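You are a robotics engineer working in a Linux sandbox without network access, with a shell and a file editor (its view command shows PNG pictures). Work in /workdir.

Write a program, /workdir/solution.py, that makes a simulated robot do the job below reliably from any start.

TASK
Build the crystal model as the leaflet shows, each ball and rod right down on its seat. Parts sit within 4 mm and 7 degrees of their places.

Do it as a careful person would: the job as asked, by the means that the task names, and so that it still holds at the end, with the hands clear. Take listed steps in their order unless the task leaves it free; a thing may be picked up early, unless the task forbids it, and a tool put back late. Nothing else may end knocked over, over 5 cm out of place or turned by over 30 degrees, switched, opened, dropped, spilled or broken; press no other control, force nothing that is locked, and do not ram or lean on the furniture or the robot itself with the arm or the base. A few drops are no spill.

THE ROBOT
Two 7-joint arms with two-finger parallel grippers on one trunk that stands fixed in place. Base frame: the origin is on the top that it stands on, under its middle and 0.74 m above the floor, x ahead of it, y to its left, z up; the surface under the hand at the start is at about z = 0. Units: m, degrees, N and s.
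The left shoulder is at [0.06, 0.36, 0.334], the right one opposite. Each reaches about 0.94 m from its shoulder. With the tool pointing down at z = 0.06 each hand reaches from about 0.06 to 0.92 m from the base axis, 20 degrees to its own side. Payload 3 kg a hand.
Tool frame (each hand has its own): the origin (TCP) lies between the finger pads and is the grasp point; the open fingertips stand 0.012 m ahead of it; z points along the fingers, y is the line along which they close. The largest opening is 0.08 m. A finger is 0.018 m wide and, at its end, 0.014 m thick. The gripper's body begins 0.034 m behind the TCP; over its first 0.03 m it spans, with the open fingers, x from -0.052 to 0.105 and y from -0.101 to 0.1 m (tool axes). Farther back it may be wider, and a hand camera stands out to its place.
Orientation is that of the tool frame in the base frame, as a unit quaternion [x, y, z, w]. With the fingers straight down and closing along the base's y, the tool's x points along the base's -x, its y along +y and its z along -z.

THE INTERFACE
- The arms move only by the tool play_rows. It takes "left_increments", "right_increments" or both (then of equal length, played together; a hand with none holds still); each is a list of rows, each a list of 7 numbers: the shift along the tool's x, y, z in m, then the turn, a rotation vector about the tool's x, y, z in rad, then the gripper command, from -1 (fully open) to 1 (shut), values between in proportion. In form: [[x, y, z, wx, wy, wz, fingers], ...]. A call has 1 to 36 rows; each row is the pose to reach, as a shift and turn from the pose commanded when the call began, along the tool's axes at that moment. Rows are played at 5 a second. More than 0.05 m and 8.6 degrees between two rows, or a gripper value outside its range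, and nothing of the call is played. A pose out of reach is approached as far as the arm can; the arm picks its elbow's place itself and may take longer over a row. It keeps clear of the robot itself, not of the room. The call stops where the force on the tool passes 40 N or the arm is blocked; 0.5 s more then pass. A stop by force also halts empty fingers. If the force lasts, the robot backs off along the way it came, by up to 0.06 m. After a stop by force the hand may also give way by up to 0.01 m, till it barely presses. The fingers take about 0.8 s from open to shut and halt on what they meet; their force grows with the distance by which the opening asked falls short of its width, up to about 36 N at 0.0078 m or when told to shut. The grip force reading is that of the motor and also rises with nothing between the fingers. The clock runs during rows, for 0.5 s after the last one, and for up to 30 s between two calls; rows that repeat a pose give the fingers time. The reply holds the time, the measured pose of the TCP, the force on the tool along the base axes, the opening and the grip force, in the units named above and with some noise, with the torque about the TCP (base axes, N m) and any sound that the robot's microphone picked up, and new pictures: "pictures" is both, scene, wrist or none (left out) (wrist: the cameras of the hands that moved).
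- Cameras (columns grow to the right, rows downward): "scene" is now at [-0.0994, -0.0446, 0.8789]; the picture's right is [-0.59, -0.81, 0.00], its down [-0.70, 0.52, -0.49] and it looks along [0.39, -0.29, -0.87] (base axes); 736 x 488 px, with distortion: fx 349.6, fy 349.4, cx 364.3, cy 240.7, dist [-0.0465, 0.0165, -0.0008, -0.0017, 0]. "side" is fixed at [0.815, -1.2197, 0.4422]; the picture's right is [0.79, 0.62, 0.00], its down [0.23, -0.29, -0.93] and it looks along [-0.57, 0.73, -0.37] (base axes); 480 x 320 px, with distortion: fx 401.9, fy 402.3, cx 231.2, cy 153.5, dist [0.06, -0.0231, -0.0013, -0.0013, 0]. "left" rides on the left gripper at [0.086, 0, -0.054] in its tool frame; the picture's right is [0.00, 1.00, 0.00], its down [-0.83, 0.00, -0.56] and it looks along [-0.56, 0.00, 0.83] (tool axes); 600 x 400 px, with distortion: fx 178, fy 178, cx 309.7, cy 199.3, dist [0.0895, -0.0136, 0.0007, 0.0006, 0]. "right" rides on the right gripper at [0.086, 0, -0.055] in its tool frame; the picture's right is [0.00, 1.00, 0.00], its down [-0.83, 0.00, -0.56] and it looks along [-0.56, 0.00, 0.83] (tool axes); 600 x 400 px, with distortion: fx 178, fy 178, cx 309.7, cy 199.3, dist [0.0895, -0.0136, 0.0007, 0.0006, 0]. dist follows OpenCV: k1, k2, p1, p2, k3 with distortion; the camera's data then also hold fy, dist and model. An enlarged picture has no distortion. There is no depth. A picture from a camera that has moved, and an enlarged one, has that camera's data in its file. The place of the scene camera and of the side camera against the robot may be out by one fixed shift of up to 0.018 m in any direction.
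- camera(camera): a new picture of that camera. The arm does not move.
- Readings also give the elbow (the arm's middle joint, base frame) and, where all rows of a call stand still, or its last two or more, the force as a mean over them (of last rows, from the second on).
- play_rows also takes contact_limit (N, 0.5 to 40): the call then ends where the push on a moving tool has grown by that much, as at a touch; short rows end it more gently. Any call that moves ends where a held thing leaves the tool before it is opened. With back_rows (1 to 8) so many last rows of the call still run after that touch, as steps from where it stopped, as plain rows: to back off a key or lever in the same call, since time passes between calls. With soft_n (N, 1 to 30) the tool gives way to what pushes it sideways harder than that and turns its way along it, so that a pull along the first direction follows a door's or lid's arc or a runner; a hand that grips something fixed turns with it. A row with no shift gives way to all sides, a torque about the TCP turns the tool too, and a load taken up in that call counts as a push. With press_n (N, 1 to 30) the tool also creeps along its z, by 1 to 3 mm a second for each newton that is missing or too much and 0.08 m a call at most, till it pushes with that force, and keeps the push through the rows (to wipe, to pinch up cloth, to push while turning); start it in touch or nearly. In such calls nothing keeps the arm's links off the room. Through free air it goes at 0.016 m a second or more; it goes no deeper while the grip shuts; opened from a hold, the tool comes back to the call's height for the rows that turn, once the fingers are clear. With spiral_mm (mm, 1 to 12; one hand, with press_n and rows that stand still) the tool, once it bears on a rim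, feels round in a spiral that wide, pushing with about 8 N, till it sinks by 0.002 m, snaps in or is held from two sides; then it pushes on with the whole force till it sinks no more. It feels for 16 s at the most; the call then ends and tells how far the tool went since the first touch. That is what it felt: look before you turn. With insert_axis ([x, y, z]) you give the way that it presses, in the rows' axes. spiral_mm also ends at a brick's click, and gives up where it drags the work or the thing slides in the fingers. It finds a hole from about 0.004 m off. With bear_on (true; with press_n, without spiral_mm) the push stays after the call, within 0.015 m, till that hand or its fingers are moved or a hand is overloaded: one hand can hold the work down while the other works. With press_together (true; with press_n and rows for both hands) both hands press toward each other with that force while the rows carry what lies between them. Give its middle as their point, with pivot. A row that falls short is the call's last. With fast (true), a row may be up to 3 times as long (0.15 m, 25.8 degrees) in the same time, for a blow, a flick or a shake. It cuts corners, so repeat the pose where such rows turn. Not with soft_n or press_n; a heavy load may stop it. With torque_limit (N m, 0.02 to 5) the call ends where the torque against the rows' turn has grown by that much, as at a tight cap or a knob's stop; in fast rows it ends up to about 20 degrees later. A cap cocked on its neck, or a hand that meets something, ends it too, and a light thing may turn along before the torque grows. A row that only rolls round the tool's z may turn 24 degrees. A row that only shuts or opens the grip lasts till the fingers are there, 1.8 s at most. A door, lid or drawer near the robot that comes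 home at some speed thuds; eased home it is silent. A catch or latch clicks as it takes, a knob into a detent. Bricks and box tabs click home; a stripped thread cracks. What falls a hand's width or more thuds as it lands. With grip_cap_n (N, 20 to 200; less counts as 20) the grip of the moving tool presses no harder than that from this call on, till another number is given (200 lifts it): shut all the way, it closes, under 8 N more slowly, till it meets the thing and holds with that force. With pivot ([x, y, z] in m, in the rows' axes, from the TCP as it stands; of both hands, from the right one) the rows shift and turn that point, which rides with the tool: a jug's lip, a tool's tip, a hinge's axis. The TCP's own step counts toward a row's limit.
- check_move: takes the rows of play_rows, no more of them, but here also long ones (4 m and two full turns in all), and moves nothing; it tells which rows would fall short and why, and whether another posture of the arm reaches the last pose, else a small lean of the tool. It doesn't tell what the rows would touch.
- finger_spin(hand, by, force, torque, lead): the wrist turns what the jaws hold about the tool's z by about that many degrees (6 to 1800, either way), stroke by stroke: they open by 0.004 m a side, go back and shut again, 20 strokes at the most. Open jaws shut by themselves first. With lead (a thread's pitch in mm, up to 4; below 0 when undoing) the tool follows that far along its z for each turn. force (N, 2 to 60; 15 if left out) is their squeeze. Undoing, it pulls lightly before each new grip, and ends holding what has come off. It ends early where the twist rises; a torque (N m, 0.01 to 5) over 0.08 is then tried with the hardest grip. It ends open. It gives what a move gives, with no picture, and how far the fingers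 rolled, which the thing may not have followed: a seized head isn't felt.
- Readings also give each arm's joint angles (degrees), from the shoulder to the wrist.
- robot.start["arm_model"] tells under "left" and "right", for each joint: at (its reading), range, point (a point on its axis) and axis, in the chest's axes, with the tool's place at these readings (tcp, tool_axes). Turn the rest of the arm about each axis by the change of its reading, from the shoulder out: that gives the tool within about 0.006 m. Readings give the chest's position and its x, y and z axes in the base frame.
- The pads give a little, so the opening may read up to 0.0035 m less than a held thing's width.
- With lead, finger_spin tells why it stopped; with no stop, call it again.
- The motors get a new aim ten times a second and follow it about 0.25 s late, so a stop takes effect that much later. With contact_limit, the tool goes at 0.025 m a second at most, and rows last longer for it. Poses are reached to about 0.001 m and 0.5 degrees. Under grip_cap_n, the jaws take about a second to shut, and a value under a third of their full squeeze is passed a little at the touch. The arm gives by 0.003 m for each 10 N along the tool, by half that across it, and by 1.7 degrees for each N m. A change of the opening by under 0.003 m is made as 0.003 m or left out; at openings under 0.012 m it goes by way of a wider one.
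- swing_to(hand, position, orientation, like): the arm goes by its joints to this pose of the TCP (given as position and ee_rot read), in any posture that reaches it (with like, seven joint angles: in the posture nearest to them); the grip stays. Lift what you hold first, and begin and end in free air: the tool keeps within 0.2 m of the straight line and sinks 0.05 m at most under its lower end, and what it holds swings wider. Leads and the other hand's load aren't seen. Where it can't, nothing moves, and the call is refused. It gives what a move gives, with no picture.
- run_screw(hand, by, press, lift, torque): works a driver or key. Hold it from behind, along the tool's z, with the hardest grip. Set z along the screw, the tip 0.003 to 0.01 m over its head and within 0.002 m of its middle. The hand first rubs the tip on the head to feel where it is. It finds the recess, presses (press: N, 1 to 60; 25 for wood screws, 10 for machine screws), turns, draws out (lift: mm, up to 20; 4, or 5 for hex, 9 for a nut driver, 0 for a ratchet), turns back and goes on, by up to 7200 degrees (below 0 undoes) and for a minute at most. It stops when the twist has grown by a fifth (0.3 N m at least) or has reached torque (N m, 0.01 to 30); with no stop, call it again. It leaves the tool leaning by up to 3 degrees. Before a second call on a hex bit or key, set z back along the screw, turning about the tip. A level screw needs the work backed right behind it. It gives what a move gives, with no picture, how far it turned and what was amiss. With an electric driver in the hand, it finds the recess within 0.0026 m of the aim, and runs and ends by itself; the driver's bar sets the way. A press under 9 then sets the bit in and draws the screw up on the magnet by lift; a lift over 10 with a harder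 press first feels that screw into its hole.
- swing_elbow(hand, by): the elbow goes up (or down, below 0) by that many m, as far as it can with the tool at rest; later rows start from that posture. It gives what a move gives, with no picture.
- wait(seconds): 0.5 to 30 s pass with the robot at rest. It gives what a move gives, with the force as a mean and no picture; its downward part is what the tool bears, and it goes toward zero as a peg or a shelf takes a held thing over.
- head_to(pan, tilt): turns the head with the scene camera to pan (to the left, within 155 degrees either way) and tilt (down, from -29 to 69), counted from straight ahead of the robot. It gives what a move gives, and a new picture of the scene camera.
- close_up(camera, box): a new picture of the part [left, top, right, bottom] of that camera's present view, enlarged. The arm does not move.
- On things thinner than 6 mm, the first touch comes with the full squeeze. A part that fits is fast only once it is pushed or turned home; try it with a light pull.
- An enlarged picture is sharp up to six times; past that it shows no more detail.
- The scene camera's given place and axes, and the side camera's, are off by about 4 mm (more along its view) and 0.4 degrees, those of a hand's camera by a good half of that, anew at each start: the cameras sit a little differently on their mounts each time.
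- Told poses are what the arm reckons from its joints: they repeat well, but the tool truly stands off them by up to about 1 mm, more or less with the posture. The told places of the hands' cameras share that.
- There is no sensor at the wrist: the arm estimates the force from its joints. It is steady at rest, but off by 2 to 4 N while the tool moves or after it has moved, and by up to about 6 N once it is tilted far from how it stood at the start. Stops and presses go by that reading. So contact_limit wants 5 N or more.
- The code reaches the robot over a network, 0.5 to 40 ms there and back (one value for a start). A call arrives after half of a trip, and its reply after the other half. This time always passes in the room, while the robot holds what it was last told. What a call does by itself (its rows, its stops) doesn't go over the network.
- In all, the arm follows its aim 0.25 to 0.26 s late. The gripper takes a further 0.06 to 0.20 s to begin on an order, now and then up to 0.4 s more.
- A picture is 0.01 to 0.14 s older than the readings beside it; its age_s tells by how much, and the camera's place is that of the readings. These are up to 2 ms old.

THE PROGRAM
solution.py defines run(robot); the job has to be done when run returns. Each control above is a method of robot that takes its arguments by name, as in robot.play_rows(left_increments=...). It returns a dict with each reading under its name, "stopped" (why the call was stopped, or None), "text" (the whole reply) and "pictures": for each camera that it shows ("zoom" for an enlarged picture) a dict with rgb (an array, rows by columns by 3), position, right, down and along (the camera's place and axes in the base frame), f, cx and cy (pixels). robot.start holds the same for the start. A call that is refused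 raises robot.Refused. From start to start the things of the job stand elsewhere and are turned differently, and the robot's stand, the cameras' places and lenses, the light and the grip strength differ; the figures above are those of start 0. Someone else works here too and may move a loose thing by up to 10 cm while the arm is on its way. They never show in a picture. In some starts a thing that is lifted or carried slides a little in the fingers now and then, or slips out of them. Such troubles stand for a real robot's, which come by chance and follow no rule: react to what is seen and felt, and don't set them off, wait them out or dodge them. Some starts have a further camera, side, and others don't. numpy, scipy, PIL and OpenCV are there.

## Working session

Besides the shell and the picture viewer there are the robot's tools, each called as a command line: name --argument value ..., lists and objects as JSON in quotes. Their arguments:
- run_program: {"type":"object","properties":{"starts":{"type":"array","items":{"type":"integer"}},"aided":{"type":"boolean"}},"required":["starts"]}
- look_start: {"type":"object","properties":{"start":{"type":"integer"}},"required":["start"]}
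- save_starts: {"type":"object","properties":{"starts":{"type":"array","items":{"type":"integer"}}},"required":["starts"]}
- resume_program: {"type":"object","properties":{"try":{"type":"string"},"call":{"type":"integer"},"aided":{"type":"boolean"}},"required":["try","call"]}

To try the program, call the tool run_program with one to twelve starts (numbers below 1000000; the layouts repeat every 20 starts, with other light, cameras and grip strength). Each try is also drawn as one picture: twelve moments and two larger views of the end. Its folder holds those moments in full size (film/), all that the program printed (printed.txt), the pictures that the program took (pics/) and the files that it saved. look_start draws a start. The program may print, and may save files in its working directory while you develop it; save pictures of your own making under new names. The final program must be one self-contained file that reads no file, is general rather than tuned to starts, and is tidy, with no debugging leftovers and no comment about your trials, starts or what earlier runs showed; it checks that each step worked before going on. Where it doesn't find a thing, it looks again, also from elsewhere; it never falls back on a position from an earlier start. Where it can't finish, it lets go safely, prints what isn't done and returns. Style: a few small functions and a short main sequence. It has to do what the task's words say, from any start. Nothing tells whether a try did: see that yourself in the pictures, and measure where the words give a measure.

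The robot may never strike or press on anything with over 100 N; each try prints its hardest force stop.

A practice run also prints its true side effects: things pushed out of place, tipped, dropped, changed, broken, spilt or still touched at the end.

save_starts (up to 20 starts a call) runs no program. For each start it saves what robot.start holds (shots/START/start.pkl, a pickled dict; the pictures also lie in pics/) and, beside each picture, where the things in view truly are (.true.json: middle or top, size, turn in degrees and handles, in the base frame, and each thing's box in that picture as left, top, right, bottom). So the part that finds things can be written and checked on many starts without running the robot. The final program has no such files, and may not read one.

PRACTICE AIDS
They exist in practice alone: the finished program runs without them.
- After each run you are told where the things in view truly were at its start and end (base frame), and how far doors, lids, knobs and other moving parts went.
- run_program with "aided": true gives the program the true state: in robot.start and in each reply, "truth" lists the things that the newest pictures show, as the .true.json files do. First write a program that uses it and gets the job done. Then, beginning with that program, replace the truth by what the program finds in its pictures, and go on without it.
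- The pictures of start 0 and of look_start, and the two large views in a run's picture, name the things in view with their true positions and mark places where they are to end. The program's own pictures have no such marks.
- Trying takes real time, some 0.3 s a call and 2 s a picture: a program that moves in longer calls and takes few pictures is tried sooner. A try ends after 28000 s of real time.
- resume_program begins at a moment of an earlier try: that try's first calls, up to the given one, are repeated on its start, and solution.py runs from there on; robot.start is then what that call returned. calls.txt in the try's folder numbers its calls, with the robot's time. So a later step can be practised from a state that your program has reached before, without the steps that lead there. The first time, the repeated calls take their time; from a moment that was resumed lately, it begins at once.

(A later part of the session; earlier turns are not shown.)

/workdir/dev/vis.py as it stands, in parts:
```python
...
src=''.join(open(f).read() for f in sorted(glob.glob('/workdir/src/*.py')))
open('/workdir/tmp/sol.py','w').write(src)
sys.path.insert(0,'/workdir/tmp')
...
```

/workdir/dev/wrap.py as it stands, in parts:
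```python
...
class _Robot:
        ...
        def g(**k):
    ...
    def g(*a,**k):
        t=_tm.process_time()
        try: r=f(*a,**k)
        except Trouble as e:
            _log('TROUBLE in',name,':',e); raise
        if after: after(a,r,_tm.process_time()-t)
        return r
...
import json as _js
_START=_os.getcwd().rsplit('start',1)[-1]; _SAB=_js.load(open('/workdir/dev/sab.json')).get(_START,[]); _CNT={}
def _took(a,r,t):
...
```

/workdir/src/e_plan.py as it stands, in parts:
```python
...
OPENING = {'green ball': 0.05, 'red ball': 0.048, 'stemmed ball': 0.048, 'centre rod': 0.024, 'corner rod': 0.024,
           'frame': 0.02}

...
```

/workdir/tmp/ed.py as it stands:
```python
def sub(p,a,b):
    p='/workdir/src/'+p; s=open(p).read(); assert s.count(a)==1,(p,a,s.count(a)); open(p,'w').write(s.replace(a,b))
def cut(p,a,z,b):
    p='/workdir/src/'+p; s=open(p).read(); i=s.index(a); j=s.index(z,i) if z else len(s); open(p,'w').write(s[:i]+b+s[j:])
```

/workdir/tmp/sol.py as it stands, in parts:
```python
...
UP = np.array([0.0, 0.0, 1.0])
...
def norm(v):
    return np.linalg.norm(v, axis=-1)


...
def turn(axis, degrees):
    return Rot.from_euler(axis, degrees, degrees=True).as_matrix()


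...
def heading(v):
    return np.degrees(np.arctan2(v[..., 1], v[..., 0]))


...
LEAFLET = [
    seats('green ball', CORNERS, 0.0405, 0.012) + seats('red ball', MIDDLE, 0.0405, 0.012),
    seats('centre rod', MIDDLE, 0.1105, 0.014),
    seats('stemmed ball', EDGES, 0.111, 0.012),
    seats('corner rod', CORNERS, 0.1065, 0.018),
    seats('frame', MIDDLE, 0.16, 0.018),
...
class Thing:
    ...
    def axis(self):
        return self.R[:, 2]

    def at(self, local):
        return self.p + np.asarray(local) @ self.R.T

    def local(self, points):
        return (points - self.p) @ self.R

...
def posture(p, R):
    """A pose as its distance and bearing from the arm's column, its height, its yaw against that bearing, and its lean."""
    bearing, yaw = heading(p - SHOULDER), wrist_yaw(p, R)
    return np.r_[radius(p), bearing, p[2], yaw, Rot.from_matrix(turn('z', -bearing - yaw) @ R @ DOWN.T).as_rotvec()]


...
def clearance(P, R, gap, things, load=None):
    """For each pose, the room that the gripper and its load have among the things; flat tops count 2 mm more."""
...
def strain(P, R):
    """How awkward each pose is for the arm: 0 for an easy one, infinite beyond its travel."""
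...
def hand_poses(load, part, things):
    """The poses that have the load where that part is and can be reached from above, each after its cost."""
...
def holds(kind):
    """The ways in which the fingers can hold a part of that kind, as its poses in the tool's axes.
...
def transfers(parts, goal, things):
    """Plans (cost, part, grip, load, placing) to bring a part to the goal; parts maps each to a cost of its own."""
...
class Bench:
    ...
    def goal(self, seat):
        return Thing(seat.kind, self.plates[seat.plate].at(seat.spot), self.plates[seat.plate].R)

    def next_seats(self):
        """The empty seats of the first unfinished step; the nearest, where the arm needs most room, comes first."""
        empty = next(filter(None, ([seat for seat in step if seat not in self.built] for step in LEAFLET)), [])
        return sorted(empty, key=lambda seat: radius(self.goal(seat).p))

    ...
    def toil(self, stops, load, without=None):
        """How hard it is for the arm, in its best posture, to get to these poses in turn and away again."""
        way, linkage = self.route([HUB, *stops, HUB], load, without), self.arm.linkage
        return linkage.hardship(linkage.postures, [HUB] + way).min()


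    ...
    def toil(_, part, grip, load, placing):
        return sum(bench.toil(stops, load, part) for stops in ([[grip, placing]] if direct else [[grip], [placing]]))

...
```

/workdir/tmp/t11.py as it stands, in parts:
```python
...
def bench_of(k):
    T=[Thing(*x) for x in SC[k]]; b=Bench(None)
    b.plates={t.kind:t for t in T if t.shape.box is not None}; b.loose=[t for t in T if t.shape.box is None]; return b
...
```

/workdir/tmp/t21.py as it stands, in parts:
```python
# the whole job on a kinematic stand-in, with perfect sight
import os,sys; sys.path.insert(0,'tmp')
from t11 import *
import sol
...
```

```bash
cd /workdir; python3 - <<'E'
s=open('dev/vis.py').read()
s=s.replace("open('/workdir/tmp/sol.py','w').write(src)","import os\nif open('/workdir/tmp/sol.py').read()!=src: open(f'/workdir/tmp/sol.{os.getpid()}','w').write(src); os.rename(f'/workdir/tmp/sol.{os.getpid()}','/workdir/tmp/sol.py')")
open('dev/vis.py','w').write(s)
E
cat tmp/t11.py | head -20; (H=1 timeout 570 python3 tmp/t21.py 0 1 2 3 4 5 6 7 8 9 > tmp/k1.txt 2>&1 &) ; cat > tmp/t58.py <<'E'
import sys; sys.argv=['x','16']; exec(open('tmp/t21.py').read())
print(r.H); print([(t.kind,t.p.round(3),t.axis.round(2)) for t in b.loose],[(k,t.p.round(3),heading(t.R[:,0]).round()) for k,t in b.plates.items()])
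for seat in b.next_seats():
    P=transfers({t:0 for t in b.loose},b.goal(seat),b.things); print(b.goal(seat).p,len(P))
    for c,part,grip,load,placing in P[:180:12]:
        print(round(c,1),posture(*grip).round(2),posture(*placing).round(2),[round(b.toil(s,load,part),1) for s in ([grip,placing],[grip],[placing])])
E
python3 tmp/t58.py | cut -c1-400
```

```text
import sys; sys.path.insert(0,'dev')
from vis import *
SC={**pickle.load(open('tmp/sc0.pkl','rb')),**pickle.load(open('tmp/sc1.pkl','rb'))}
def bench_of(k):
    T=[Thing(*x) for x in SC[k]]; b=Bench(None)
    b.plates={t.kind:t for t in T if t.shape.box is not None}; b.loose=[t for t in T if t.shape.box is None]; return b
if __name__=='__main__':
  for k in map(int,sys.argv[1:]):
    b=bench_of(k)
    for step in LEAFLET[:4]:
        for n,seat in enumerate(sorted(step,key=lambda s:radius(b.goal(s).p))):
            g=b.goal(seat); part=min([t for t in b.loose if t.kind==seat.kind],key=lambda t:norm(t.p-g.p)); b.loose.remove(part)
            if n<2 and radius(g.p)<0.25:
                line=f'{k} {seat.kind} r={radius(g.p):.3f}'
                for rolls in ((0,),(-20,-10,0,10,20)):
                    C=[(yaw,tilt,roll) for yaw in range(-180,180,5) for tilt in range(-64,72,4) for roll in rolls]
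                    dep=0.003 if seat.kind!='green ball' else 0.008
                    P=[(g.at([0,0,g.shape.hold])-dep*R[:,2],R) for R in (tool(y,t)@turn('x',r) for y,t,r in C)]
                    w=np.array([radius(p-WRIST*R[:,2]) for p,R in P]); yr=np.array([posture(*p)[2] for p in P])
                    for wl in (0.262,0.25):
16 cpu 57 t 506 held 303 swings 12 loaded 0 miss 1.2 built 19 5 6 5 3 [19] no green ball was found that can be brought to its seat [19] no green ball was found that can be brought to its seat [19] no green ball was found that can be brought to its seat [19] no green ball was found that can be brought to its seat
['g36/166', 'g18/165', 'r12/166', 'g0/167', 'g0/158', 'c12/170', 's35/169', 's24/168', 's6/166', 's30/147', 'c42/169', 'c24/166', 'c18/160', 'c24/144', 'f0/169', 'g36/168', 'g12/168', 'r6/171', 'g0/168']
[] [('base', array([ 0.302, -0.511, -0.   ]), np.float64(-2.0)), ('rack', array([ 0.322, -0.238,  0.001]), np.float64(-5.0)), ('tray', array([ 0.348, -0.783,  0.   ]), np.float64(-1.0)), ('leaflet', array([ 0.04 , -0.75 ,  0.092]), np.float64(0.0))]
[ 0.3692 -0.5833  0.1803] 0
```

```bash
cd /workdir; sleep 420; cut -c1-260 tmp/k1.txt; sed -i "s#_SAB=_js.load(open('/workdir/dev/sab.json'))#_SAB=_js.loads('''@SAB@''')#" dev/wrap.py; cat > dev/mk.sh <<'E'
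#!/bin/bash
cd /workdir; cat src/*.py > solution.py; [ "$1" = clean ] || python3 -c "print(open('dev/wrap.py').read().replace('@SAB@',open('dev/sab.json').read()))" >> solution.py; python3 -m py_compile solution.py && wc -l solution.py
E
bash dev/mk.sh
```

```text
0 cpu 47 t 546 held 321 swings 13 loaded 0 miss 0.9 built 20 5 6 5 3 g54/163 r24/168 g18/169 g12/170 g0/165 c30/170 s48/169 s30/171 s12/168 s12/170 c66/170 c48/160 c48/149 c60/130 f8/169 g54/166 r18/170 g18/169 g12/170 g6/162
1 cpu 29 t 404 held 225 swings 10 loaded 0 miss 0.6 built 14 5 6 5 3 [14] no frame was found that can be brought to its seat [14] no frame was found that can be brought to its seat [14] no frame was found that can be brought to its seat [14] no frame was found
2 cpu 41 t 502 held 316 swings 9 loaded 0 miss 0.7 built 20 5 6 5 3 g30/168 g6/169 r12/165 g0/165 g0/153 c12/166 s36/168 s18/169 s0/166 s0/162 c36/169 c36/163 c36/160 c42/145 f0/166 g24/171 g6/169 r0/172 g0/165 g6/151
3 cpu 51 t 515 held 313 swings 12 loaded 0 miss 0.9 built 20 5 6 5 3 g48/166 g24/168 r18/170 g12/167 g0/163 c18/171 s35/173 s26/170 s12/168 s12/167 c42/170 c30/165 c18/164 c24/152 f0/171 g48/167 g18/171 r18/170 g12/169 g0/165
4 cpu 46 t 502 held 316 swings 7 loaded 0 miss 0.7 built 20 5 6 5 3 g30/170 g12/167 r12/167 g0/167 g0/156 c12/168 s42/165 s18/172 s6/164 s0/165 c42/169 c24/163 c24/155 c36/153 f0/164 g30/170 g12/167 r6/171 g0/167 g0/157
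5 cpu 45 t 525 held 323 swings 13 loaded 0 miss 0.9 built 20 5 6 5 3 g42/163 g12/170 r12/169 g0/167 g0/159 c18/167 s37/169 s24/166 s6/167 s0/167 c42/171 c30/166 c24/156 c24/147 f0/170 g36/171 g12/169 r12/169 g0/168 g0/159
6 cpu 42 t 534 held 318 swings 11 loaded 0 miss 0.7 built 20 5 6 5 3 g30/170 g12/167 r12/166 g0/167 g0/156 c12/167 s42/168 s18/168 s6/163 s0/164 c36/170 c24/163 c18/158 c24/143 f0/163 g30/169 g6/170 r6/170 g0/167 g0/157
7 cpu 41 t 513 held 322 swings 9 loaded 0 miss 0.8 built 20 5 6 5 3 g48/154 g30/154 r6/168 g6/163 g0/153 c6/169 s21/169 s18/171 s6/162 s0/162 c24/173 c18/164 c12/158 c18/144 f0/158 g24/171 g6/169 r6/169 g0/164 g12/146
8 cpu 46 t 498 held 309 swings 10 loaded 0 miss 0.9 built 20 5 6 5 3 g24/169 g6/167 r0/167 g0/161 g0/152 c18/160 s12/173 s12/169 s0/164 s0/159 c24/171 c24/159 c24/148 c24/140 f0/163 g30/169 g0/170 r0/169 g0/162 g12/150
9 cpu 41 t 505 held 316 swings 8 loaded 0 miss 2.2 built 20 5 6 5 3 g36/168 g12/169 r12/167 g6/166 g0/158 c18/167 s42/167 s21/170 s0/169 s0/167 c42/171 c24/166 c18/161 c24/147 f0/166 g36/168 g12/169 r12/169 g0/170 g0/160
1629 solution.py
```

```bash
cd /workdir; sed -i "s/sys.argv=\['x','16'\]/sys.argv=['x','1']/" tmp/t58.py; cat >> tmp/t58.py <<'E'
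fr=[t for t in b.loose if t.kind=='frame'][0]
for l in holds('frame'):
    R=fr.R@turn('z',np.arange(0,360,90)[:,None])@l.R.T; P=fr.p-R@l.p
    print(strain(P,R).round(1),[[(t.kind,round(1e3*c,1)) for t in b.things if t is not fr and (c:=min(clearance((p+z*UP)[None],r_[None],.02,[t])[0] for z in (0,.02,.05)))<0.004] for p,r_ in zip(P,R)], len(hand_poses(l,b.goal(seat),b.things)))
E
python3 tmp/t58.py | sed 's/np.float64//g' | cut -c1-700
```

```text
1 cpu 31 t 404 held 225 swings 10 loaded 0 miss 0.6 built 14 5 6 5 3 [14] no frame was found that can be brought to its seat [14] no frame was found that can be brought to its seat [14] no frame was found that can be brought to its seat [14] no frame was found that can be brought to its seat
['g42/165', 'r12/168', 'g12/169', 'g6/167', 'g0/159', 'c18/168', 's42/169', 's24/170', 's6/165', 's48/134', 'c42/169', 'c36/164', 'c36/166', 'c48/145']
[('green ball', array([ 0.319, -0.718,  0.024]), array([0., 0., 1.])), ('green ball', array([ 0.316, -0.772,  0.024]), array([0., 0., 1.])), ('green ball', array([ 0.368, -0.829,  0.025]), array([0., 0., 1.])), ('green ball', array([ 0.365, -0.883,  0.024]), array([0., 0., 1.])), ('red ball', array([ 0.313, -0.826,  0.024]), array([0., 0., 1.])), ('frame', array([ 0.204, -0.765,  0.021]), array([-0.,  0.,  1.]))] [('base', array([ 0.299, -0.495, -0.   ]), (8.0)), ('rack', array([ 0.286, -0.231,  0.001]), (-4.0)), ('tray', array([ 0.256, -0.768,  0.   ]), (-3.0)), ('leaflet', array([-0.057, -0.75 ,  0.092]), (0.0))]
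[ 0.2986 -0.495   0.1599] 435
0.2 [  0.67 -62.79   0.03  62.79   0.     0.     0.  ] [  0.32 -39.4    0.16  47.63   0.    -0.     0.  ] [(0.8), (0.4), (0.6)]
0.4 [  0.57 -63.66   0.03  13.66  -0.    -0.    -0.  ] [  0.32 -39.4    0.16  47.63   0.    -0.     0.  ] [(0.8), (0.3), (0.6)]
0.5 [  0.51 -50.85   0.03 110.85  -0.     0.     0.  ] [  0.32 -39.4    0.16  47.63   0.    -0.     0.  ] [(0.9), (0.5), (0.6)]
0.6 [  0.57 -67.52   0.03  37.52   0.     0.     0.  ] [  0.33 -22.09   0.16 120.32  -0.    -0.    -0.  ] [(0.8), (0.3), (0.5)]
0.6 [  0.52 -50.53   0.03  30.53  -0.     0.     0.  ] [  0.33 -22.09   0.16 -59.68  -0.    -0.    -0.  ] [(0.7), (0.3), (0.4)]
0.7 [  0.51 -50.77   0.03 110.77  -0.     0.14   0.  ] [  0.33 -21.99   0.16 120.22  -0.     0.14   0.  ] [(0.9), (0.5), (0.6)]
0.8 [  0.59 -65.71   0.03  55.71   0.     0.14  -0.  ] [  0.33 -21.99   0.16 120.22  -0.     0.14   0.  ] [(0.9), (0.3), (0.6)]
0.9 [  0.52 -53.94   0.03   3.94  -0.     0.     0.  ] [  0.33 -22.09   0.16 -59.68  -0.    -0.    -0.  ] [(0.7), (0.3), (0.4)]
0.9 [  0.52 -51.59   0.03 141.59   0.     0.14   0.  ] [  0.33 -21.99   0.16 120.22  -0.     0.14   0.  ] [(1.1), (0.6), (0.6)]
1.0 [  0.51 -52.02   0.03 102.02   0.     0.26   0.  ] [  0.33 -21.9    0.16 120.13  -0.     0.26   0.  ] [(0.9), (0.4), (0.6)]
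1.1 [  0.48 -49.83   0.03  -0.17  -0.     0.26   0.  ] [  0.24 -15.91   0.16  24.14  -0.     0.26   0.  ] [(2.9), (0.3), (2.7)]
1.2 [  0.5  -50.37   0.03 -19.63   0.     0.26  -0.  ] [  0.33 -22.28   0.16 -59.49  -0.     0.26   0.  ] [(0.5), (0.3), (0.3)]
1.9 [  0.6  -53.13   0.03   3.13  -0.     0.14   0.  ] [  0.24 -15.97   0.16  24.2    0.     0.14  -0.  ] [(inf), (0.3), (inf)]
2.0 [  0.58 -66.61   0.03  46.61  -0.     0.14   0.  ] [  0.32 -39.23   0.17  47.46  -0.     0.14   0.  ] [(0.5), (0.3), (0.3)]
2.1 [  0.52 -53.93   0.03   3.93   0.     0.26  -0.  ] [  0.33 -22.28   0.16 -59.49  -0.     0.26   0.  ] [(0.5), (0.3), (0.3)]
[0.5 inf 0.1 0. ] [[('leaflet', (2.0))], [('tray', (-2.5))], [('green ball', (-7.6))], [('tray', (-2.5))]] 1
[0.5 inf 0.1 0. ] [[('leaflet', (2.0))], [('tray', (1.7))], [('green ball', (-3.4))], [('tray', (1.7))]] 1
[0.3 inf 0.  0. ] [[('green ball', (-7.6))], [('tray', (-2.5))], [('leaflet', (2.0))], [('tray', (-2.5))]] 2
[0.3 inf 0.  0. ] [[('green ball', (-3.4))], [('tray', (1.7))], [('leaflet', (2.0))], [('tray', (1.7))]] 2
[0.5 inf 0.1 0. ] [[('leaflet', (2.0))], [('tray', (-2.9))], [('green ball', (-7.6))], [('tray', (-3.0))]] 2
[0.5 inf 0.1 0. ] [[('leaflet', (2.0))], [('tray', (0.9))], [('green ball', (-3.4))], [('tray', (0.7))]] 2
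[0.3 inf 0.  0. ] [[('green ball', (-7.6))], [('tray', (-3.0))], [('leaflet', (2.0))], [('tray', (-3.0))]] 2
[0.3 inf 0.  0. ] [[('green ball', (-3.4))], [('tray', (0.9))], [('leaflet', (2.0))], [('tray', (0.7))]] 2
[0.5 inf 0.1 0. ] [[('leaflet', (2.0))], [('tray', (-3.0))], [('green ball', (-7.5))], [('tray', (-3.0))]] 2
[0.5 inf 0.1 0. ] [[('leaflet', (2.0))], [('tray', (0.1))], [('green ball', (-3.3))], [('tray', (-0.2))]] 2
[0.3 inf 0.  0. ] [[('green ball', (-7.6))], [('tray', (-3.0))], [('leaflet', (2.0))], [('tray', (-3.0))]] 3
[0.3 inf 0.  0. ] [[('green ball', (-3.4))], [('tray', (0.1))], [('leaflet', (2.0))], [('tray', (-0.2))]] 3
[0.5 inf 0.1 0. ] [[('leaflet', (2.0))], [('tray', (-3.0))], [('green ball', (-7.3))], [('tray', (-3.0)), ('green ball', (3.5))]] 2
[0.5 inf 0.1 0. ] [[('leaflet', (2.0))], [('tray', (-1.6))], [('green ball', (-3.1))], [('tray', (-2.0))]] 2
[0.3 inf 0.  0. ] [[('green ball', (-7.4))], [('tray', (-3.0))], [('leaflet', (2.0))], [('tray', (-3.0))]] 3
[0.3 inf 0.  0. ] [[('green ball', (-3.2))], [('tray', (-1.6))], [('leaflet', (2.0))], [('tray', (-2.0))]] 3
```

```bash
cd /workdir/tmp; cat > e1.py <<'E'
from ed import *
sub('e_plan.py',"'frame': 0.02}","'frame': 0.016}")
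E
python3 e1.py; cd ..; cat > tmp/t59.py <<'E'
import sys; sys.path.insert(0,'tmp')
from t11 import *
for k in range(20):
    b=bench_of(k); fr=[t for t in b.loose if t.kind=='frame'][0]
    balls=sorted([t for t in b.loose if t.kind=='green ball'],key=lambda t:-norm(t.p-fr.p))[:4]+sorted([t for t in b.loose if t.kind=='red ball'],key=lambda t:-norm(t.p-fr.p))[:1]
    b.loose=balls+[fr]; b.built={s:b.goal(s) for st in LEAFLET[:4] for s in st}
    P=transfers({fr:0},b.goal(LEAFLET[4][0]),b.things); tray=b.plates['tray']
    print(k,len(P),[(round(c,1),(tray.local(g[0])-tray.local(fr.p))[:2].round(2).tolist(),round(l.at([0,.07,0])[2]*1e3,1) if abs(l.at([0,.07,0])[1])<.01 else round(l.at([0,-.07,0])[2]*1e3,1)) for c,_,g,l,p in P[:1]+P[-1:]])
E
python3 tmp/t59.py | sed 's/np.float64//g'
```

```text
0 23 [((1.6), [0.07, 0.0], (5.0)), ((11.8), [-0.0, 0.07], (9.5))]
1 32 [((1.4), [0.07, -0.0], (5.0)), ((11.6), [0.0, 0.07], (9.5))]
2 42 [((1.1), [0.07, 0.0], (5.0)), ((12.9), [0.0, -0.07], (9.5))]
3 28 [((1.5), [0.07, 0.0], (5.0)), ((11.8), [-0.0, 0.07], (9.5))]
4 31 [((2.0), [0.07, 0.0], (5.0)), ((5.7), [0.07, 0.0], (9.5))]
5 30 [((1.4), [0.07, 0.0], (5.0)), ((11.5), [-0.0, 0.07], (9.5))]
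6 31 [((1.6), [0.07, 0.0], (5.0)), ((5.4), [0.07, 0.0], (9.5))]
7 35 [((1.2), [0.07, 0.0], (5.0)), ((11.9), [0.07, 0.0], (9.5))]
8 37 [((1.2), [0.07, 0.0], (5.0)), ((11.4), [-0.0, 0.07], (9.5))]
9 31 [((1.4), [0.07, -0.0], (5.0)), ((11.6), [0.0, 0.07], (9.5))]
10 45 [((1.2), [0.07, -0.0], (5.0)), ((12.3), [0.0, -0.07], (9.5))]
11 40 [((1.1), [0.07, 0.0], (5.0)), ((11.8), [0.0, -0.07], (9.5))]
12 45 [((1.2), [0.07, 0.0], (5.0)), ((11.6), [-0.0, 0.07], (9.5))]
13 37 [((0.9), [0.07, 0.0], (5.0)), ((12.0), [0.0, 0.07], (9.5))]
14 43 [((1.3), [0.07, 0.0], (5.0)), ((12.0), [0.0, -0.07], (9.5))]
15 26 [((1.8), [0.07, 0.0], (5.0)), ((5.6), [0.07, -0.0], (9.5))]
16 32 [((1.5), [0.07, -0.0], (5.0)), ((11.7), [0.0, 0.07], (9.5))]
17 33 [((1.3), [0.07, 0.0], (5.0)), ((12.0), [-0.0, 0.07], (9.5))]
18 54 [((0.9), [0.07, -0.0], (5.0)), ((11.6), [0.0, -0.07], (9.5))]
19 23 [((1.3), [0.07, 0.0], (5.0)), ((11.4), [-0.0, 0.07], (9.5))]
```

```bash
cd /workdir; bash dev/mk.sh
```

```text
1629 solution.py
```

run_program --starts '[40,41,42,43,44,45,46,47,48,49,50,51]'

```text
start 40: the program ran to its end; ended at 992 s after 844 calls; force stops 0; side effects: none; picture: runs/022_start40/film.png
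truly, at the start (base frame, m): crystal model base middle [0.255, -0.5, 0.018], turned 95.0 degrees; green ball middle [0.356, -0.881, 0.025], turned 87.0 degrees; green ball middle [0.359, -0.827, 0.025], turned 87.0 degrees; green ball middle [0.363, -0.719, 0.025], turned 87.0 degrees; green ball middle [0.366, -0.665, 0.025], turned 87.0 degrees; green ball middle [0.301, -0.878, 0.025], turned 87.0 degrees; green ball middle [0.306, -0.77, 0.025], turned 87.0 degrees; green ball middle [0.308, -0.717, 0.025], turned 87.0 degrees; green ball middle [0.311, -0.663, 0.025], turned 87.0 degrees; red ball middle [0.361, -0.773, 0.025], turned 87.0 degrees; red ball middle [0.304, -0.824, 0.025], turned 87.0 degrees; square frame middle [0.188, -0.765, 0.021], turned 87.0 degrees; stemmed red ball middle [0.305, -0.322, 0.073], turned 92.0 degrees; corner rod middle [0.185, -0.327, 0.075], turned 92.0 degrees; stemmed red ball middle [0.303, -0.262, 0.073], turned 92.0 degrees; corner rod middle [0.183, -0.267, 0.075], turned 92.0 degrees
truly, at the end (base frame, m): crystal model base middle [0.254, -0.5, 0.018], turned 95.0 degrees; green ball middle [0.179, -0.436, 0.181], turned 159.0 degrees; green ball middle [0.191, -0.575, 0.181], turned 78.0 degrees; green ball middle [0.319, -0.424, 0.181], turned 118.0 degrees; green ball middle [0.33, -0.564, 0.181], turned 78.0 degrees; green ball middle [0.179, -0.436, 0.041], turned -151.0 degrees; green ball middle [0.191, -0.575, 0.041], turned 86.0 degrees; green ball middle [0.318, -0.424, 0.041], turned 106.0 degrees; green ball middle [0.33, -0.564, 0.041], turned 98.0 degrees; red ball middle [0.254, -0.499, 0.181], turned 128.0 degrees; red ball middle [0.254, -0.499, 0.041], turned -133.0 degrees; square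 frame middle [0.254, -0.499, 0.16], turned 95.0 degrees; stemmed red ball middle [0.185, -0.505, 0.069], turned 32.0 degrees; corner rod middle [0.179, -0.436, 0.107], turned 51.0 degrees; stemmed red ball middle [0.249, -0.43, 0.069], turned 82.0 degrees; corner rod middle [0.319, -0.424, 0.107], turned 31.0 degrees
Trying again: the corner rod did not go onto its seat.
Trying again: the corner rod has swung in the fingers.
Trying again: the corner rod cannot be brought to a seat as it is held.
Trying again: the corner rod had to be laid down on the way.
Trying again: no stemmed ball was found that can be brought to its seat.
The model is built.

start 41: the program ran to its end; ended at 712 s after 619 calls; force stops 0; side effects: none; picture: runs/022_start41/film.png
truly, at the start (base frame, m): crystal model base middle [0.298, -0.495, 0.018], turned -82.0 degrees; green ball middle [0.364, -0.883, 0.025], turned 87.0 degrees; green ball middle [0.367, -0.829, 0.025], turned 87.0 degrees; green ball middle [0.374, -0.721, 0.025], turned 87.0 degrees; green ball middle [0.377, -0.667, 0.025], turned 87.0 degrees; green ball middle [0.309, -0.88, 0.025], turned 87.0 degrees; green ball middle [0.315, -0.772, 0.025], turned 87.0 degrees; green ball middle [0.319, -0.718, 0.025], turned 87.0 degrees; green ball middle [0.322, -0.664, 0.025], turned 87.0 degrees; red ball middle [0.37, -0.775, 0.025], turned 87.0 degrees; red ball middle [0.312, -0.826, 0.025], turned 87.0 degrees; square frame middle [0.198, -0.765, 0.021], turned 87.0 degrees; stemmed red ball middle [0.339, -0.325, 0.073], turned 86.0 degrees; corner rod middle [0.22, -0.316, 0.075], turned 86.0 degrees; stemmed red ball middle [0.344, -0.265, 0.073], turned 86.0 degrees; corner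 rod middle [0.224, -0.256, 0.075], turned 86.0 degrees
truly, at the end (base frame, m): crystal model base middle [0.298, -0.495, 0.018], turned -82.0 degrees; green ball middle [0.357, -0.416, 0.18], turned -152.0 degrees; green ball middle [0.377, -0.554, 0.18], turned 76.0 degrees; green ball middle [0.219, -0.436, 0.18], turned 6.0 degrees; green ball middle [0.219, -0.436, 0.041], turned 26.0 degrees; green ball middle [0.238, -0.575, 0.18], turned 57.0 degrees; green ball middle [0.239, -0.574, 0.041], turned 126.0 degrees; green ball middle [0.377, -0.555, 0.041], turned 108.0 degrees; green ball middle [0.357, -0.416, 0.041], turned 147.0 degrees; red ball middle [0.298, -0.496, 0.181], turned 156.0 degrees; red ball middle [0.298, -0.495, 0.041], turned 27.0 degrees; square frame middle [0.298, -0.495, 0.16], turned 98.0 degrees; stemmed red ball middle [0.229, -0.505, 0.069], turned 46.0 degrees; corner rod middle [0.377, -0.555, 0.107], turned -14.0 degrees; stemmed red ball middle [0.308, -0.565, 0.069], turned 6.0 degrees; corner rod middle [0.357, -0.416, 0.107], turned -15.0 degrees
The model is built.

start 42: the program ran to its end; ended at 698 s after 609 calls; force stops 0; side effects: none; picture: runs/022_start42/film.png
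truly, at the start (base frame, m): crystal model base middle [0.313, -0.528, 0.018], turned 87.0 degrees; green ball middle [0.449, -0.939, 0.025], turned 86.0 degrees; green ball middle [0.452, -0.885, 0.025], turned 86.0 degrees; green ball middle [0.459, -0.778, 0.025], turned 86.0 degrees; green ball middle [0.462, -0.724, 0.025], turned 86.0 degrees; green ball middle [0.394, -0.936, 0.025], turned 86.0 degrees; green ball middle [0.401, -0.828, 0.025], turned 86.0 degrees; green ball middle [0.404, -0.774, 0.025], turned 86.0 degrees; green ball middle [0.366, -0.698, 0.025], turned -49.0 degrees; red ball middle [0.455, -0.831, 0.025], turned 86.0 degrees; red ball middle [0.397, -0.882, 0.025], turned 86.0 degrees; square frame middle [0.283, -0.821, 0.021], turned 86.0 degrees; stemmed red ball middle [0.385, -0.37, 0.073], turned 90.0 degrees; corner rod middle [0.265, -0.37, 0.075], turned 90.0 degrees; stemmed red ball middle [0.385, -0.31, 0.073], turned 90.0 degrees; corner rod middle [0.265, -0.31, 0.075], turned 90.0 degrees
truly, at the end (base frame, m): crystal model base middle [0.313, -0.528, 0.018], turned 87.0 degrees; green ball middle [0.38, -0.601, 0.18], turned -4.0 degrees; green ball middle [0.24, -0.594, 0.18], turned 106.0 degrees; green ball middle [0.387, -0.461, 0.18], turned 126.0 degrees; green ball middle [0.247, -0.455, 0.18], turned 68.0 degrees; green ball middle [0.379, -0.601, 0.041], turned 106.0 degrees; green ball middle [0.24, -0.594, 0.041], turned 96.0 degrees; green ball middle [0.387, -0.462, 0.041], turned 128.0 degrees; green ball middle [0.247, -0.454, 0.041], turned -99.0 degrees; red ball middle [0.313, -0.528, 0.181], turned 156.0 degrees; red ball middle [0.314, -0.528, 0.041], turned 56.0 degrees; square frame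 middle [0.313, -0.528, 0.16], turned 87.0 degrees; stemmed red ball middle [0.243, -0.524, 0.069], turned 50.0 degrees; corner rod middle [0.247, -0.454, 0.107], turned 51.0 degrees; stemmed red ball middle [0.309, -0.597, 0.069], turned 10.0 degrees; corner rod middle [0.24, -0.594, 0.107], turned 1.0 degrees
The model is built.

start 43: the program ran to its end; ended at 846 s after 719 calls; force stops 0; side effects: none; picture: runs/022_start43/film.png
truly, at the start (base frame, m): crystal model base middle [0.272, -0.485, 0.018], turned 89.0 degrees; green ball middle [0.433, -0.878, 0.025], turned 88.0 degrees; green ball middle [0.435, -0.824, 0.025], turned 88.0 degrees; green ball middle [0.44, -0.716, 0.025], turned 88.0 degrees; green ball middle [0.442, -0.662, 0.025], turned 88.0 degrees; green ball middle [0.378, -0.876, 0.025], turned 88.0 degrees; green ball middle [0.383, -0.768, 0.025], turned 88.0 degrees; green ball middle [0.385, -0.714, 0.025], turned 88.0 degrees; green ball middle [0.357, -0.633, 0.025], turned 54.0 degrees; red ball middle [0.438, -0.77, 0.025], turned 88.0 degrees; red ball middle [0.381, -0.822, 0.025], turned 88.0 degrees; square frame middle [0.265, -0.764, 0.021], turned 88.0 degrees; stemmed red ball middle [0.407, -0.315, 0.073], turned 92.0 degrees; corner rod middle [0.287, -0.319, 0.075], turned 92.0 degrees; stemmed red ball middle [0.406, -0.255, 0.073], turned 92.0 degrees; corner rod middle [0.286, -0.259, 0.075], turned 92.0 degrees
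truly, at the end (base frame, m): crystal model base middle [0.272, -0.485, 0.018], turned 89.0 degrees; green ball middle [0.204, -0.414, 0.18], turned 168.0 degrees; green ball middle [0.202, -0.554, 0.18], turned 77.0 degrees; green ball middle [0.342, -0.555, 0.181], turned 27.0 degrees; green ball middle [0.343, -0.415, 0.181], turned 79.0 degrees; green ball middle [0.342, -0.555, 0.041], turned 145.0 degrees; green ball middle [0.343, -0.415, 0.041], turned 123.0 degrees; green ball middle [0.201, -0.554, 0.041], turned 38.0 degrees; green ball middle [0.203, -0.414, 0.041], turned -59.0 degrees; red ball middle [0.272, -0.485, 0.041], turned 117.0 degrees; red ball middle [0.272, -0.485, 0.181], turned 127.0 degrees; square frame middle [0.272, -0.485, 0.16], turned 89.0 degrees; stemmed red ball middle [0.342, -0.485, 0.069], turned 61.0 degrees; corner rod middle [0.203, -0.414, 0.107], turned 121.0 degrees; stemmed red ball middle [0.271, -0.555, 0.069], turned 12.0 degrees; corner rod middle [0.201, -0.554, 0.107], turned 42.0 degrees
Trying again: the corner rod slipped out of the fingers.
Trying again: the green ball slipped out of the fingers.
The model is built.

start 44: the program ran to its end; ended at 734 s after 632 calls; force stops 0; side effects: none; picture: runs/022_start44/film.png
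truly, at the start (base frame, m): crystal model base middle [0.314, -0.503, 0.018], turned 92.0 degrees; green ball middle [0.448, -0.883, 0.025], turned 90.0 degrees; green ball middle [0.448, -0.829, 0.025], turned 90.0 degrees; green ball middle [0.447, -0.721, 0.025], turned 90.0 degrees; green ball middle [0.447, -0.667, 0.025], turned 90.0 degrees; green ball middle [0.393, -0.884, 0.025], turned 90.0 degrees; green ball middle [0.392, -0.776, 0.025], turned 90.0 degrees; green ball middle [0.392, -0.722, 0.025], turned 90.0 degrees; green ball middle [0.366, -0.657, 0.025], turned -68.0 degrees; red ball middle [0.447, -0.775, 0.025], turned 90.0 degrees; red ball middle [0.393, -0.83, 0.025], turned 90.0 degrees; square frame middle [0.274, -0.776, 0.021], turned 90.0 degrees; stemmed red ball middle [0.385, -0.32, 0.073], turned 90.0 degrees; corner rod middle [0.265, -0.32, 0.075], turned 90.0 degrees; stemmed red ball middle [0.385, -0.26, 0.073], turned 90.0 degrees; corner rod middle [0.265, -0.26, 0.075], turned 90.0 degrees
truly, at the end (base frame, m): crystal model base middle [0.314, -0.503, 0.018], turned 92.0 degrees; green ball middle [0.382, -0.431, 0.18], turned 130.0 degrees; green ball middle [0.247, -0.575, 0.18], turned 99.0 degrees; green ball middle [0.387, -0.571, 0.041], turned 150.0 degrees; green ball middle [0.242, -0.435, 0.18], turned 61.0 degrees; green ball middle [0.387, -0.571, 0.18], turned 151.0 degrees; green ball middle [0.246, -0.575, 0.041], turned 111.0 degrees; green ball middle [0.382, -0.431, 0.041], turned 130.0 degrees; green ball middle [0.242, -0.435, 0.041], turned -168.0 degrees; red ball middle [0.314, -0.503, 0.041], turned 180.0 degrees; red ball middle [0.314, -0.504, 0.181], turned 159.0 degrees; square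 frame middle [0.314, -0.503, 0.16], turned 92.0 degrees; stemmed red ball middle [0.245, -0.505, 0.069], turned 60.0 degrees; corner rod middle [0.387, -0.571, 0.107], turned -18.0 degrees; stemmed red ball middle [0.316, -0.573, 0.069], turned 0.0 degrees; corner rod middle [0.382, -0.431, 0.107], turned 71.0 degrees
Trying again: the red ball has swung in the fingers.
The model is built.

start 45: the program ran to its end; ended at 719 s after 609 calls; force stops 0; side effects: none; picture: runs/022_start45/film.png
truly, at the start (base frame, m): crystal model base middle [0.306, -0.491, 0.018], turned 90.0 degrees; green ball middle [0.457, -0.879, 0.025], turned 91.0 degrees; green ball middle [0.456, -0.825, 0.025], turned 91.0 degrees; green ball middle [0.453, -0.717, 0.025], turned 91.0 degrees; green ball middle [0.452, -0.663, 0.025], turned 91.0 degrees; green ball middle [0.402, -0.88, 0.025], turned 91.0 degrees; green ball middle [0.4, -0.772, 0.025], turned 91.0 degrees; green ball middle [0.398, -0.718, 0.025], turned 91.0 degrees; green ball middle [0.397, -0.664, 0.025], turned 91.0 degrees; red ball middle [0.455, -0.771, 0.025], turned 91.0 degrees; red ball middle [0.401, -0.826, 0.025], turned 91.0 degrees; square frame middle [0.282, -0.775, 0.021], turned 91.0 degrees; stemmed red ball middle [0.385, -0.32, 0.073], turned 90.0 degrees; corner rod middle [0.265, -0.32, 0.075], turned 90.0 degrees; stemmed red ball middle [0.385, -0.26, 0.073], turned 90.0 degrees; corner rod middle [0.265, -0.26, 0.075], turned 90.0 degrees
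truly, at the end (base frame, m): crystal model base middle [0.306, -0.491, 0.018], turned 91.0 degrees; green ball middle [0.235, -0.422, 0.181], turned -178.0 degrees; green ball middle [0.237, -0.562, 0.181], turned 100.0 degrees; green ball middle [0.376, -0.421, 0.18], turned -168.0 degrees; green ball middle [0.377, -0.561, 0.181], turned 121.0 degrees; green ball middle [0.375, -0.42, 0.041], turned 131.0 degrees; green ball middle [0.235, -0.421, 0.041], turned -168.0 degrees; green ball middle [0.236, -0.561, 0.041], turned 122.0 degrees; green ball middle [0.376, -0.56, 0.041], turned 101.0 degrees; red ball middle [0.305, -0.491, 0.181], turned 150.0 degrees; red ball middle [0.305, -0.491, 0.041], turned 51.0 degrees; square frame middle [0.306, -0.49, 0.16], turned 90.0 degrees; stemmed red ball middle [0.236, -0.492, 0.069], turned 69.0 degrees; corner rod middle [0.377, -0.561, 0.107], turned 50.0 degrees; stemmed red ball middle [0.306, -0.561, 0.069], turned -10.0 degrees; corner rod middle [0.375, -0.42, 0.107], turned 70.0 degrees
The model is built.

start 46: the program ran to its end; ended at 707 s after 610 calls; force stops 0; side effects: none; picture: runs/022_start46/film.png
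truly, at the start (base frame, m): crystal model base middle [0.326, -0.485, 0.018], turned -82.0 degrees; green ball middle [0.424, -0.874, 0.025], turned 94.0 degrees; green ball middle [0.42, -0.82, 0.025], turned 94.0 degrees; green ball middle [0.413, -0.713, 0.025], turned 94.0 degrees; green ball middle [0.41, -0.659, 0.025], turned 94.0 degrees; green ball middle [0.369, -0.878, 0.025], turned 94.0 degrees; green ball middle [0.362, -0.77, 0.025], turned 94.0 degrees; green ball middle [0.359, -0.716, 0.025], turned 94.0 degrees; green ball middle [0.355, -0.662, 0.025], turned 94.0 degrees; red ball middle [0.417, -0.766, 0.025], turned 94.0 degrees; red ball middle [0.365, -0.824, 0.025], turned 94.0 degrees; square frame middle [0.244, -0.777, 0.021], turned 94.0 degrees; stemmed red ball middle [0.385, -0.32, 0.073], turned 90.0 degrees; corner rod middle [0.265, -0.32, 0.075], turned 90.0 degrees; stemmed red ball middle [0.385, -0.26, 0.073], turned 90.0 degrees; corner rod middle [0.265, -0.26, 0.075], turned 90.0 degrees
truly, at the end (base frame, m): crystal model base middle [0.325, -0.485, 0.018], turned -82.0 degrees; green ball middle [0.246, -0.427, 0.181], turned 155.0 degrees; green ball middle [0.266, -0.565, 0.181], turned 113.0 degrees; green ball middle [0.385, -0.406, 0.18], turned -156.0 degrees; green ball middle [0.406, -0.545, 0.18], turned 84.0 degrees; green ball middle [0.246, -0.426, 0.041], turned -155.0 degrees; green ball middle [0.266, -0.564, 0.041], turned 131.0 degrees; green ball middle [0.385, -0.406, 0.041], turned -176.0 degrees; green ball middle [0.405, -0.544, 0.041], turned 114.0 degrees; red ball middle [0.326, -0.486, 0.181], turned 153.0 degrees; red ball middle [0.326, -0.485, 0.041], turned 115.0 degrees; square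 frame middle [0.326, -0.485, 0.16], turned 98.0 degrees; stemmed red ball middle [0.256, -0.495, 0.069], turned 60.0 degrees; corner rod middle [0.246, -0.426, 0.107], turned 60.0 degrees; stemmed red ball middle [0.335, -0.554, 0.069], turned 10.0 degrees; corner rod middle [0.405, -0.544, 0.107], turned 50.0 degrees
The model is built.

start 47: the program ran to its end; ended at 707 s after 616 calls; force stops 0; side effects: none; picture: runs/022_start47/film.png
truly, at the start (base frame, m): crystal model base middle [0.317, -0.527, 0.018], turned 177.0 degrees; green ball middle [0.496, -0.934, 0.025], turned 89.0 degrees; green ball middle [0.497, -0.88, 0.025], turned 89.0 degrees; green ball middle [0.5, -0.772, 0.025], turned 89.0 degrees; green ball middle [0.501, -0.718, 0.025], turned 89.0 degrees; green ball middle [0.441, -0.933, 0.025], turned 89.0 degrees; green ball middle [0.444, -0.825, 0.025], turned 89.0 degrees; green ball middle [0.445, -0.771, 0.025], turned 89.0 degrees; green ball middle [0.446, -0.717, 0.025], turned 89.0 degrees; red ball middle [0.499, -0.826, 0.025], turned 89.0 degrees; red ball middle [0.442, -0.879, 0.025], turned 89.0 degrees; square frame middle [0.326, -0.822, 0.021], turned 89.0 degrees; stemmed red ball middle [0.435, -0.37, 0.073], turned 90.0 degrees; corner rod middle [0.315, -0.37, 0.075], turned 90.0 degrees; stemmed red ball middle [0.435, -0.31, 0.073], turned 90.0 degrees; corner rod middle [0.315, -0.31, 0.075], turned 90.0 degrees
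truly, at the end (base frame, m): crystal model base middle [0.317, -0.528, 0.018], turned 177.0 degrees; green ball middle [0.383, -0.601, 0.18], turned -22.0 degrees; green ball middle [0.39, -0.461, 0.18], turned 81.0 degrees; green ball middle [0.243, -0.594, 0.181], turned 109.0 degrees; green ball middle [0.25, -0.454, 0.18], turned 108.0 degrees; green ball middle [0.383, -0.601, 0.041], turned 101.0 degrees; green ball middle [0.244, -0.594, 0.041], turned -150.0 degrees; green ball middle [0.39, -0.461, 0.041], turned 119.0 degrees; green ball middle [0.25, -0.454, 0.041], turned -82.0 degrees; red ball middle [0.316, -0.527, 0.181], turned 49.0 degrees; red ball middle [0.316, -0.527, 0.041], turned 58.0 degrees; square frame middle [0.317, -0.528, 0.16], turned -3.0 degrees; stemmed red ball middle [0.32, -0.458, 0.069], turned 70.0 degrees; corner rod middle [0.25, -0.454, 0.107], turned 69.0 degrees; stemmed red ball middle [0.386, -0.531, 0.069], turned 60.0 degrees; corner rod middle [0.383, -0.601, 0.107], turned 49.0 degrees
The model is built.

start 48: the program ran to its end; ended at 754 s after 690 calls; force stops 0; side effects: none; picture: runs/022_start48/film.png
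truly, at the start (base frame, m): crystal model base middle [0.336, -0.524, 0.018], turned 88.0 degrees; green ball middle [0.48, -0.936, 0.025], turned 86.0 degrees; green ball middle [0.484, -0.882, 0.025], turned 86.0 degrees; green ball middle [0.492, -0.774, 0.025], turned 86.0 degrees; green ball middle [0.496, -0.721, 0.025], turned 86.0 degrees; green ball middle [0.425, -0.932, 0.025], turned 86.0 degrees; green ball middle [0.433, -0.824, 0.025], turned 86.0 degrees; green ball middle [0.437, -0.77, 0.025], turned 86.0 degrees; green ball middle [0.402, -0.691, 0.025], turned -3.0 degrees; red ball middle [0.488, -0.828, 0.025], turned 86.0 degrees; red ball middle [0.429, -0.878, 0.025], turned 86.0 degrees; square frame middle [0.315, -0.815, 0.021], turned 86.0 degrees; stemmed red ball middle [0.406, -0.369, 0.073], turned 91.0 degrees; corner rod middle [0.286, -0.37, 0.075], turned 91.0 degrees; stemmed red ball middle [0.406, -0.309, 0.073], turned 91.0 degrees; corner rod middle [0.286, -0.31, 0.075], turned 91.0 degrees
truly, at the end (base frame, m): crystal model base middle [0.335, -0.524, 0.018], turned 88.0 degrees; green ball middle [0.404, -0.597, 0.18], turned -7.0 degrees; green ball middle [0.408, -0.457, 0.18], turned -164.0 degrees; green ball middle [0.264, -0.593, 0.18], turned 106.0 degrees; green ball middle [0.268, -0.451, 0.181], turned 52.0 degrees; green ball middle [0.403, -0.597, 0.041], turned 106.0 degrees; green ball middle [0.263, -0.592, 0.041], turned 95.0 degrees; green ball middle [0.408, -0.457, 0.041], turned 135.0 degrees; green ball middle [0.268, -0.452, 0.041], turned 58.0 degrees; red ball middle [0.335, -0.524, 0.181], turned 155.0 degrees; red ball middle [0.335, -0.524, 0.041], turned 56.0 degrees; square frame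 middle [0.336, -0.525, 0.16], turned -2.0 degrees; stemmed red ball middle [0.338, -0.455, 0.069], turned 80.0 degrees; corner rod middle [0.268, -0.452, 0.107], turned 104.0 degrees; stemmed red ball middle [0.405, -0.527, 0.069], turned 60.0 degrees; corner rod middle [0.403, -0.597, 0.107], turned 58.0 degrees
Trying again: the green ball is not where it was.
Trying again: the frame cannot be brought to a seat as it is held.
Trying again: the frame cannot be brought to a seat as it is held.
Trying again: the frame cannot be brought to a seat as it is held.
Trying again: the frame had to be laid down on the way.
The model is built.

start 49: the program ran to its end; ended at 696 s after 629 calls; force stops 0; side effects: none; picture: runs/022_start49/film.png
truly, at the start (base frame, m): crystal model base middle [0.303, -0.496, 0.018], turned 92.0 degrees; green ball middle [0.44, -0.87, 0.025], turned 93.0 degrees; green ball middle [0.437, -0.816, 0.025], turned 93.0 degrees; green ball middle [0.431, -0.708, 0.025], turned 93.0 degrees; green ball middle [0.428, -0.654, 0.025], turned 93.0 degrees; green ball middle [0.385, -0.873, 0.025], turned 93.0 degrees; green ball middle [0.379, -0.765, 0.025], turned 93.0 degrees; green ball middle [0.376, -0.711, 0.025], turned 93.0 degrees; green ball middle [0.373, -0.657, 0.025], turned 93.0 degrees; red ball middle [0.434, -0.762, 0.025], turned 93.0 degrees; red ball middle [0.382, -0.819, 0.025], turned 93.0 degrees; square frame middle [0.261, -0.771, 0.021], turned 93.0 degrees; stemmed red ball middle [0.37, -0.35, 0.06], turned 158.0 degrees; corner rod middle [0.268, -0.317, 0.075], turned 93.0 degrees; stemmed red ball middle [0.384, -0.25, 0.073], turned 93.0 degrees; corner rod middle [0.264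, -0.257, 0.075], turned 93.0 degrees
truly, at the end (base frame, m): crystal model base middle [0.302, -0.496, 0.018], turned 92.0 degrees; green ball middle [0.23, -0.429, 0.18], turned 173.0 degrees; green ball middle [0.235, -0.569, 0.18], turned 123.0 degrees; green ball middle [0.37, -0.424, 0.18], turned -157.0 degrees; green ball middle [0.376, -0.564, 0.181], turned 173.0 degrees; green ball middle [0.23, -0.429, 0.041], turned -167.0 degrees; green ball middle [0.235, -0.569, 0.041], turned 113.0 degrees; green ball middle [0.37, -0.424, 0.041], turned 93.0 degrees; green ball middle [0.375, -0.564, 0.041], turned 102.0 degrees; red ball middle [0.303, -0.497, 0.181], turned 153.0 degrees; red ball middle [0.303, -0.497, 0.041], turned 83.0 degrees; square frame middle [0.302, -0.496, 0.16], turned 92.0 degrees; stemmed red ball middle [0.3, -0.427, 0.069], turned 167.0 degrees; corner rod middle [0.23, -0.429, 0.107], turned 63.0 degrees; stemmed red ball middle [0.233, -0.499, 0.069], turned 33.0 degrees; corner rod middle [0.375, -0.564, 0.107], turned 54.0 degrees
The model is built.

start 50: the program ran to its end; ended at 801 s after 727 calls; force stops 0; side effects: none; picture: runs/022_start50/film.png
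truly, at the start (base frame, m): crystal model base middle [0.325, -0.548, 0.018], turned -92.0 degrees; green ball middle [0.445, -0.933, 0.025], turned 90.0 degrees; green ball middle [0.445, -0.879, 0.025], turned 90.0 degrees; green ball middle [0.445, -0.771, 0.025], turned 90.0 degrees; green ball middle [0.445, -0.717, 0.025], turned 90.0 degrees; green ball middle [0.39, -0.933, 0.025], turned 90.0 degrees; green ball middle [0.39, -0.825, 0.025], turned 90.0 degrees; green ball middle [0.39, -0.771, 0.025], turned 90.0 degrees; green ball middle [0.357, -0.702, 0.025], turned 111.0 degrees; red ball middle [0.445, -0.825, 0.025], turned 90.0 degrees; red ball middle [0.39, -0.879, 0.025], turned 90.0 degrees; square frame middle [0.272, -0.825, 0.021], turned 90.0 degrees; stemmed red ball middle [0.417, -0.375, 0.073], turned 90.0 degrees; corner rod middle [0.297, -0.375, 0.075], turned 90.0 degrees; stemmed red ball middle [0.417, -0.315, 0.073], turned 90.0 degrees; corner rod middle [0.297, -0.315, 0.075], turned 90.0 degrees
truly, at the end (base frame, m): crystal model base middle [0.325, -0.548, 0.018], turned -92.0 degrees; green ball middle [0.393, -0.621, 0.18], turned -50.0 degrees; green ball middle [0.252, -0.616, 0.18], turned 89.0 degrees; green ball middle [0.258, -0.476, 0.18], turned 100.0 degrees; green ball middle [0.397, -0.481, 0.18], turned 130.0 degrees; green ball middle [0.392, -0.621, 0.041], turned 102.0 degrees; green ball middle [0.253, -0.616, 0.041], turned 159.0 degrees; green ball middle [0.398, -0.481, 0.041], turned 120.0 degrees; green ball middle [0.257, -0.476, 0.041], turned 160.0 degrees; red ball middle [0.324, -0.548, 0.181], turned 151.0 degrees; red ball middle [0.325, -0.548, 0.041], turned 132.0 degrees; square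 frame middle [0.325, -0.548, 0.16], turned -2.0 degrees; stemmed red ball middle [0.255, -0.546, 0.069], turned 50.0 degrees; corner rod middle [0.258, -0.476, 0.107], turned 100.0 degrees; stemmed red ball middle [0.327, -0.478, 0.069], turned 71.0 degrees; corner rod middle [0.393, -0.621, 0.107], turned 48.0 degrees
Trying again: the red ball slipped out of the fingers.
Trying again: the green ball slipped out of the fingers.
Trying again: the green ball slipped out of the fingers.
The model is built.

start 51: the program ran to its end; ended at 775 s after 690 calls; force stops 0; side effects: none; picture: runs/022_start51/film.png
truly, at the start (base frame, m): crystal model base middle [0.313, -0.564, 0.018], turned 89.0 degrees; green ball middle [0.461, -0.936, 0.025], turned 89.0 degrees; green ball middle [0.462, -0.882, 0.025], turned 89.0 degrees; green ball middle [0.464, -0.774, 0.025], turned 89.0 degrees; green ball middle [0.465, -0.72, 0.025], turned 89.0 degrees; green ball middle [0.406, -0.935, 0.025], turned 89.0 degrees; green ball middle [0.408, -0.827, 0.025], turned 89.0 degrees; green ball middle [0.409, -0.773, 0.025], turned 89.0 degrees; green ball middle [0.41, -0.719, 0.025], turned 89.0 degrees; red ball middle [0.463, -0.828, 0.025], turned 89.0 degrees; red ball middle [0.407, -0.881, 0.025], turned 89.0 degrees; square frame middle [0.29, -0.825, 0.021], turned 89.0 degrees; stemmed red ball middle [0.435, -0.368, 0.073], turned 91.0 degrees; corner rod middle [0.315, -0.37, 0.075], turned 91.0 degrees; stemmed red ball middle [0.434, -0.308, 0.073], turned 91.0 degrees; corner rod middle [0.314, -0.31, 0.075], turned 91.0 degrees
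truly, at the end (base frame, m): crystal model base middle [0.313, -0.564, 0.018], turned 89.0 degrees; green ball middle [0.382, -0.636, 0.181], turned -1.0 degrees; green ball middle [0.385, -0.496, 0.181], turned -160.0 degrees; green ball middle [0.242, -0.633, 0.18], turned 69.0 degrees; green ball middle [0.245, -0.493, 0.18], turned 99.0 degrees; green ball middle [0.242, -0.633, 0.041], turned 21.0 degrees; green ball middle [0.244, -0.493, 0.041], turned -160.0 degrees; green ball middle [0.384, -0.496, 0.041], turned 67.0 degrees; green ball middle [0.382, -0.636, 0.041], turned 88.0 degrees; red ball middle [0.313, -0.565, 0.181], turned 149.0 degrees; red ball middle [0.313, -0.564, 0.041], turned 49.0 degrees; square frame middle [0.313, -0.565, 0.16], turned 89.0 degrees; stemmed red ball middle [0.314, -0.495, 0.069], turned 71.0 degrees; corner rod middle [0.382, -0.636, 0.107], turned 58.0 degrees; stemmed red ball middle [0.383, -0.566, 0.069], turned 61.0 degrees; corner rod middle [0.385, -0.496, 0.107], turned 65.0 degrees
Trying again: the corner rod slipped out of the fingers.
Trying again: the corner rod slipped out of the fingers.
The model is built.
```

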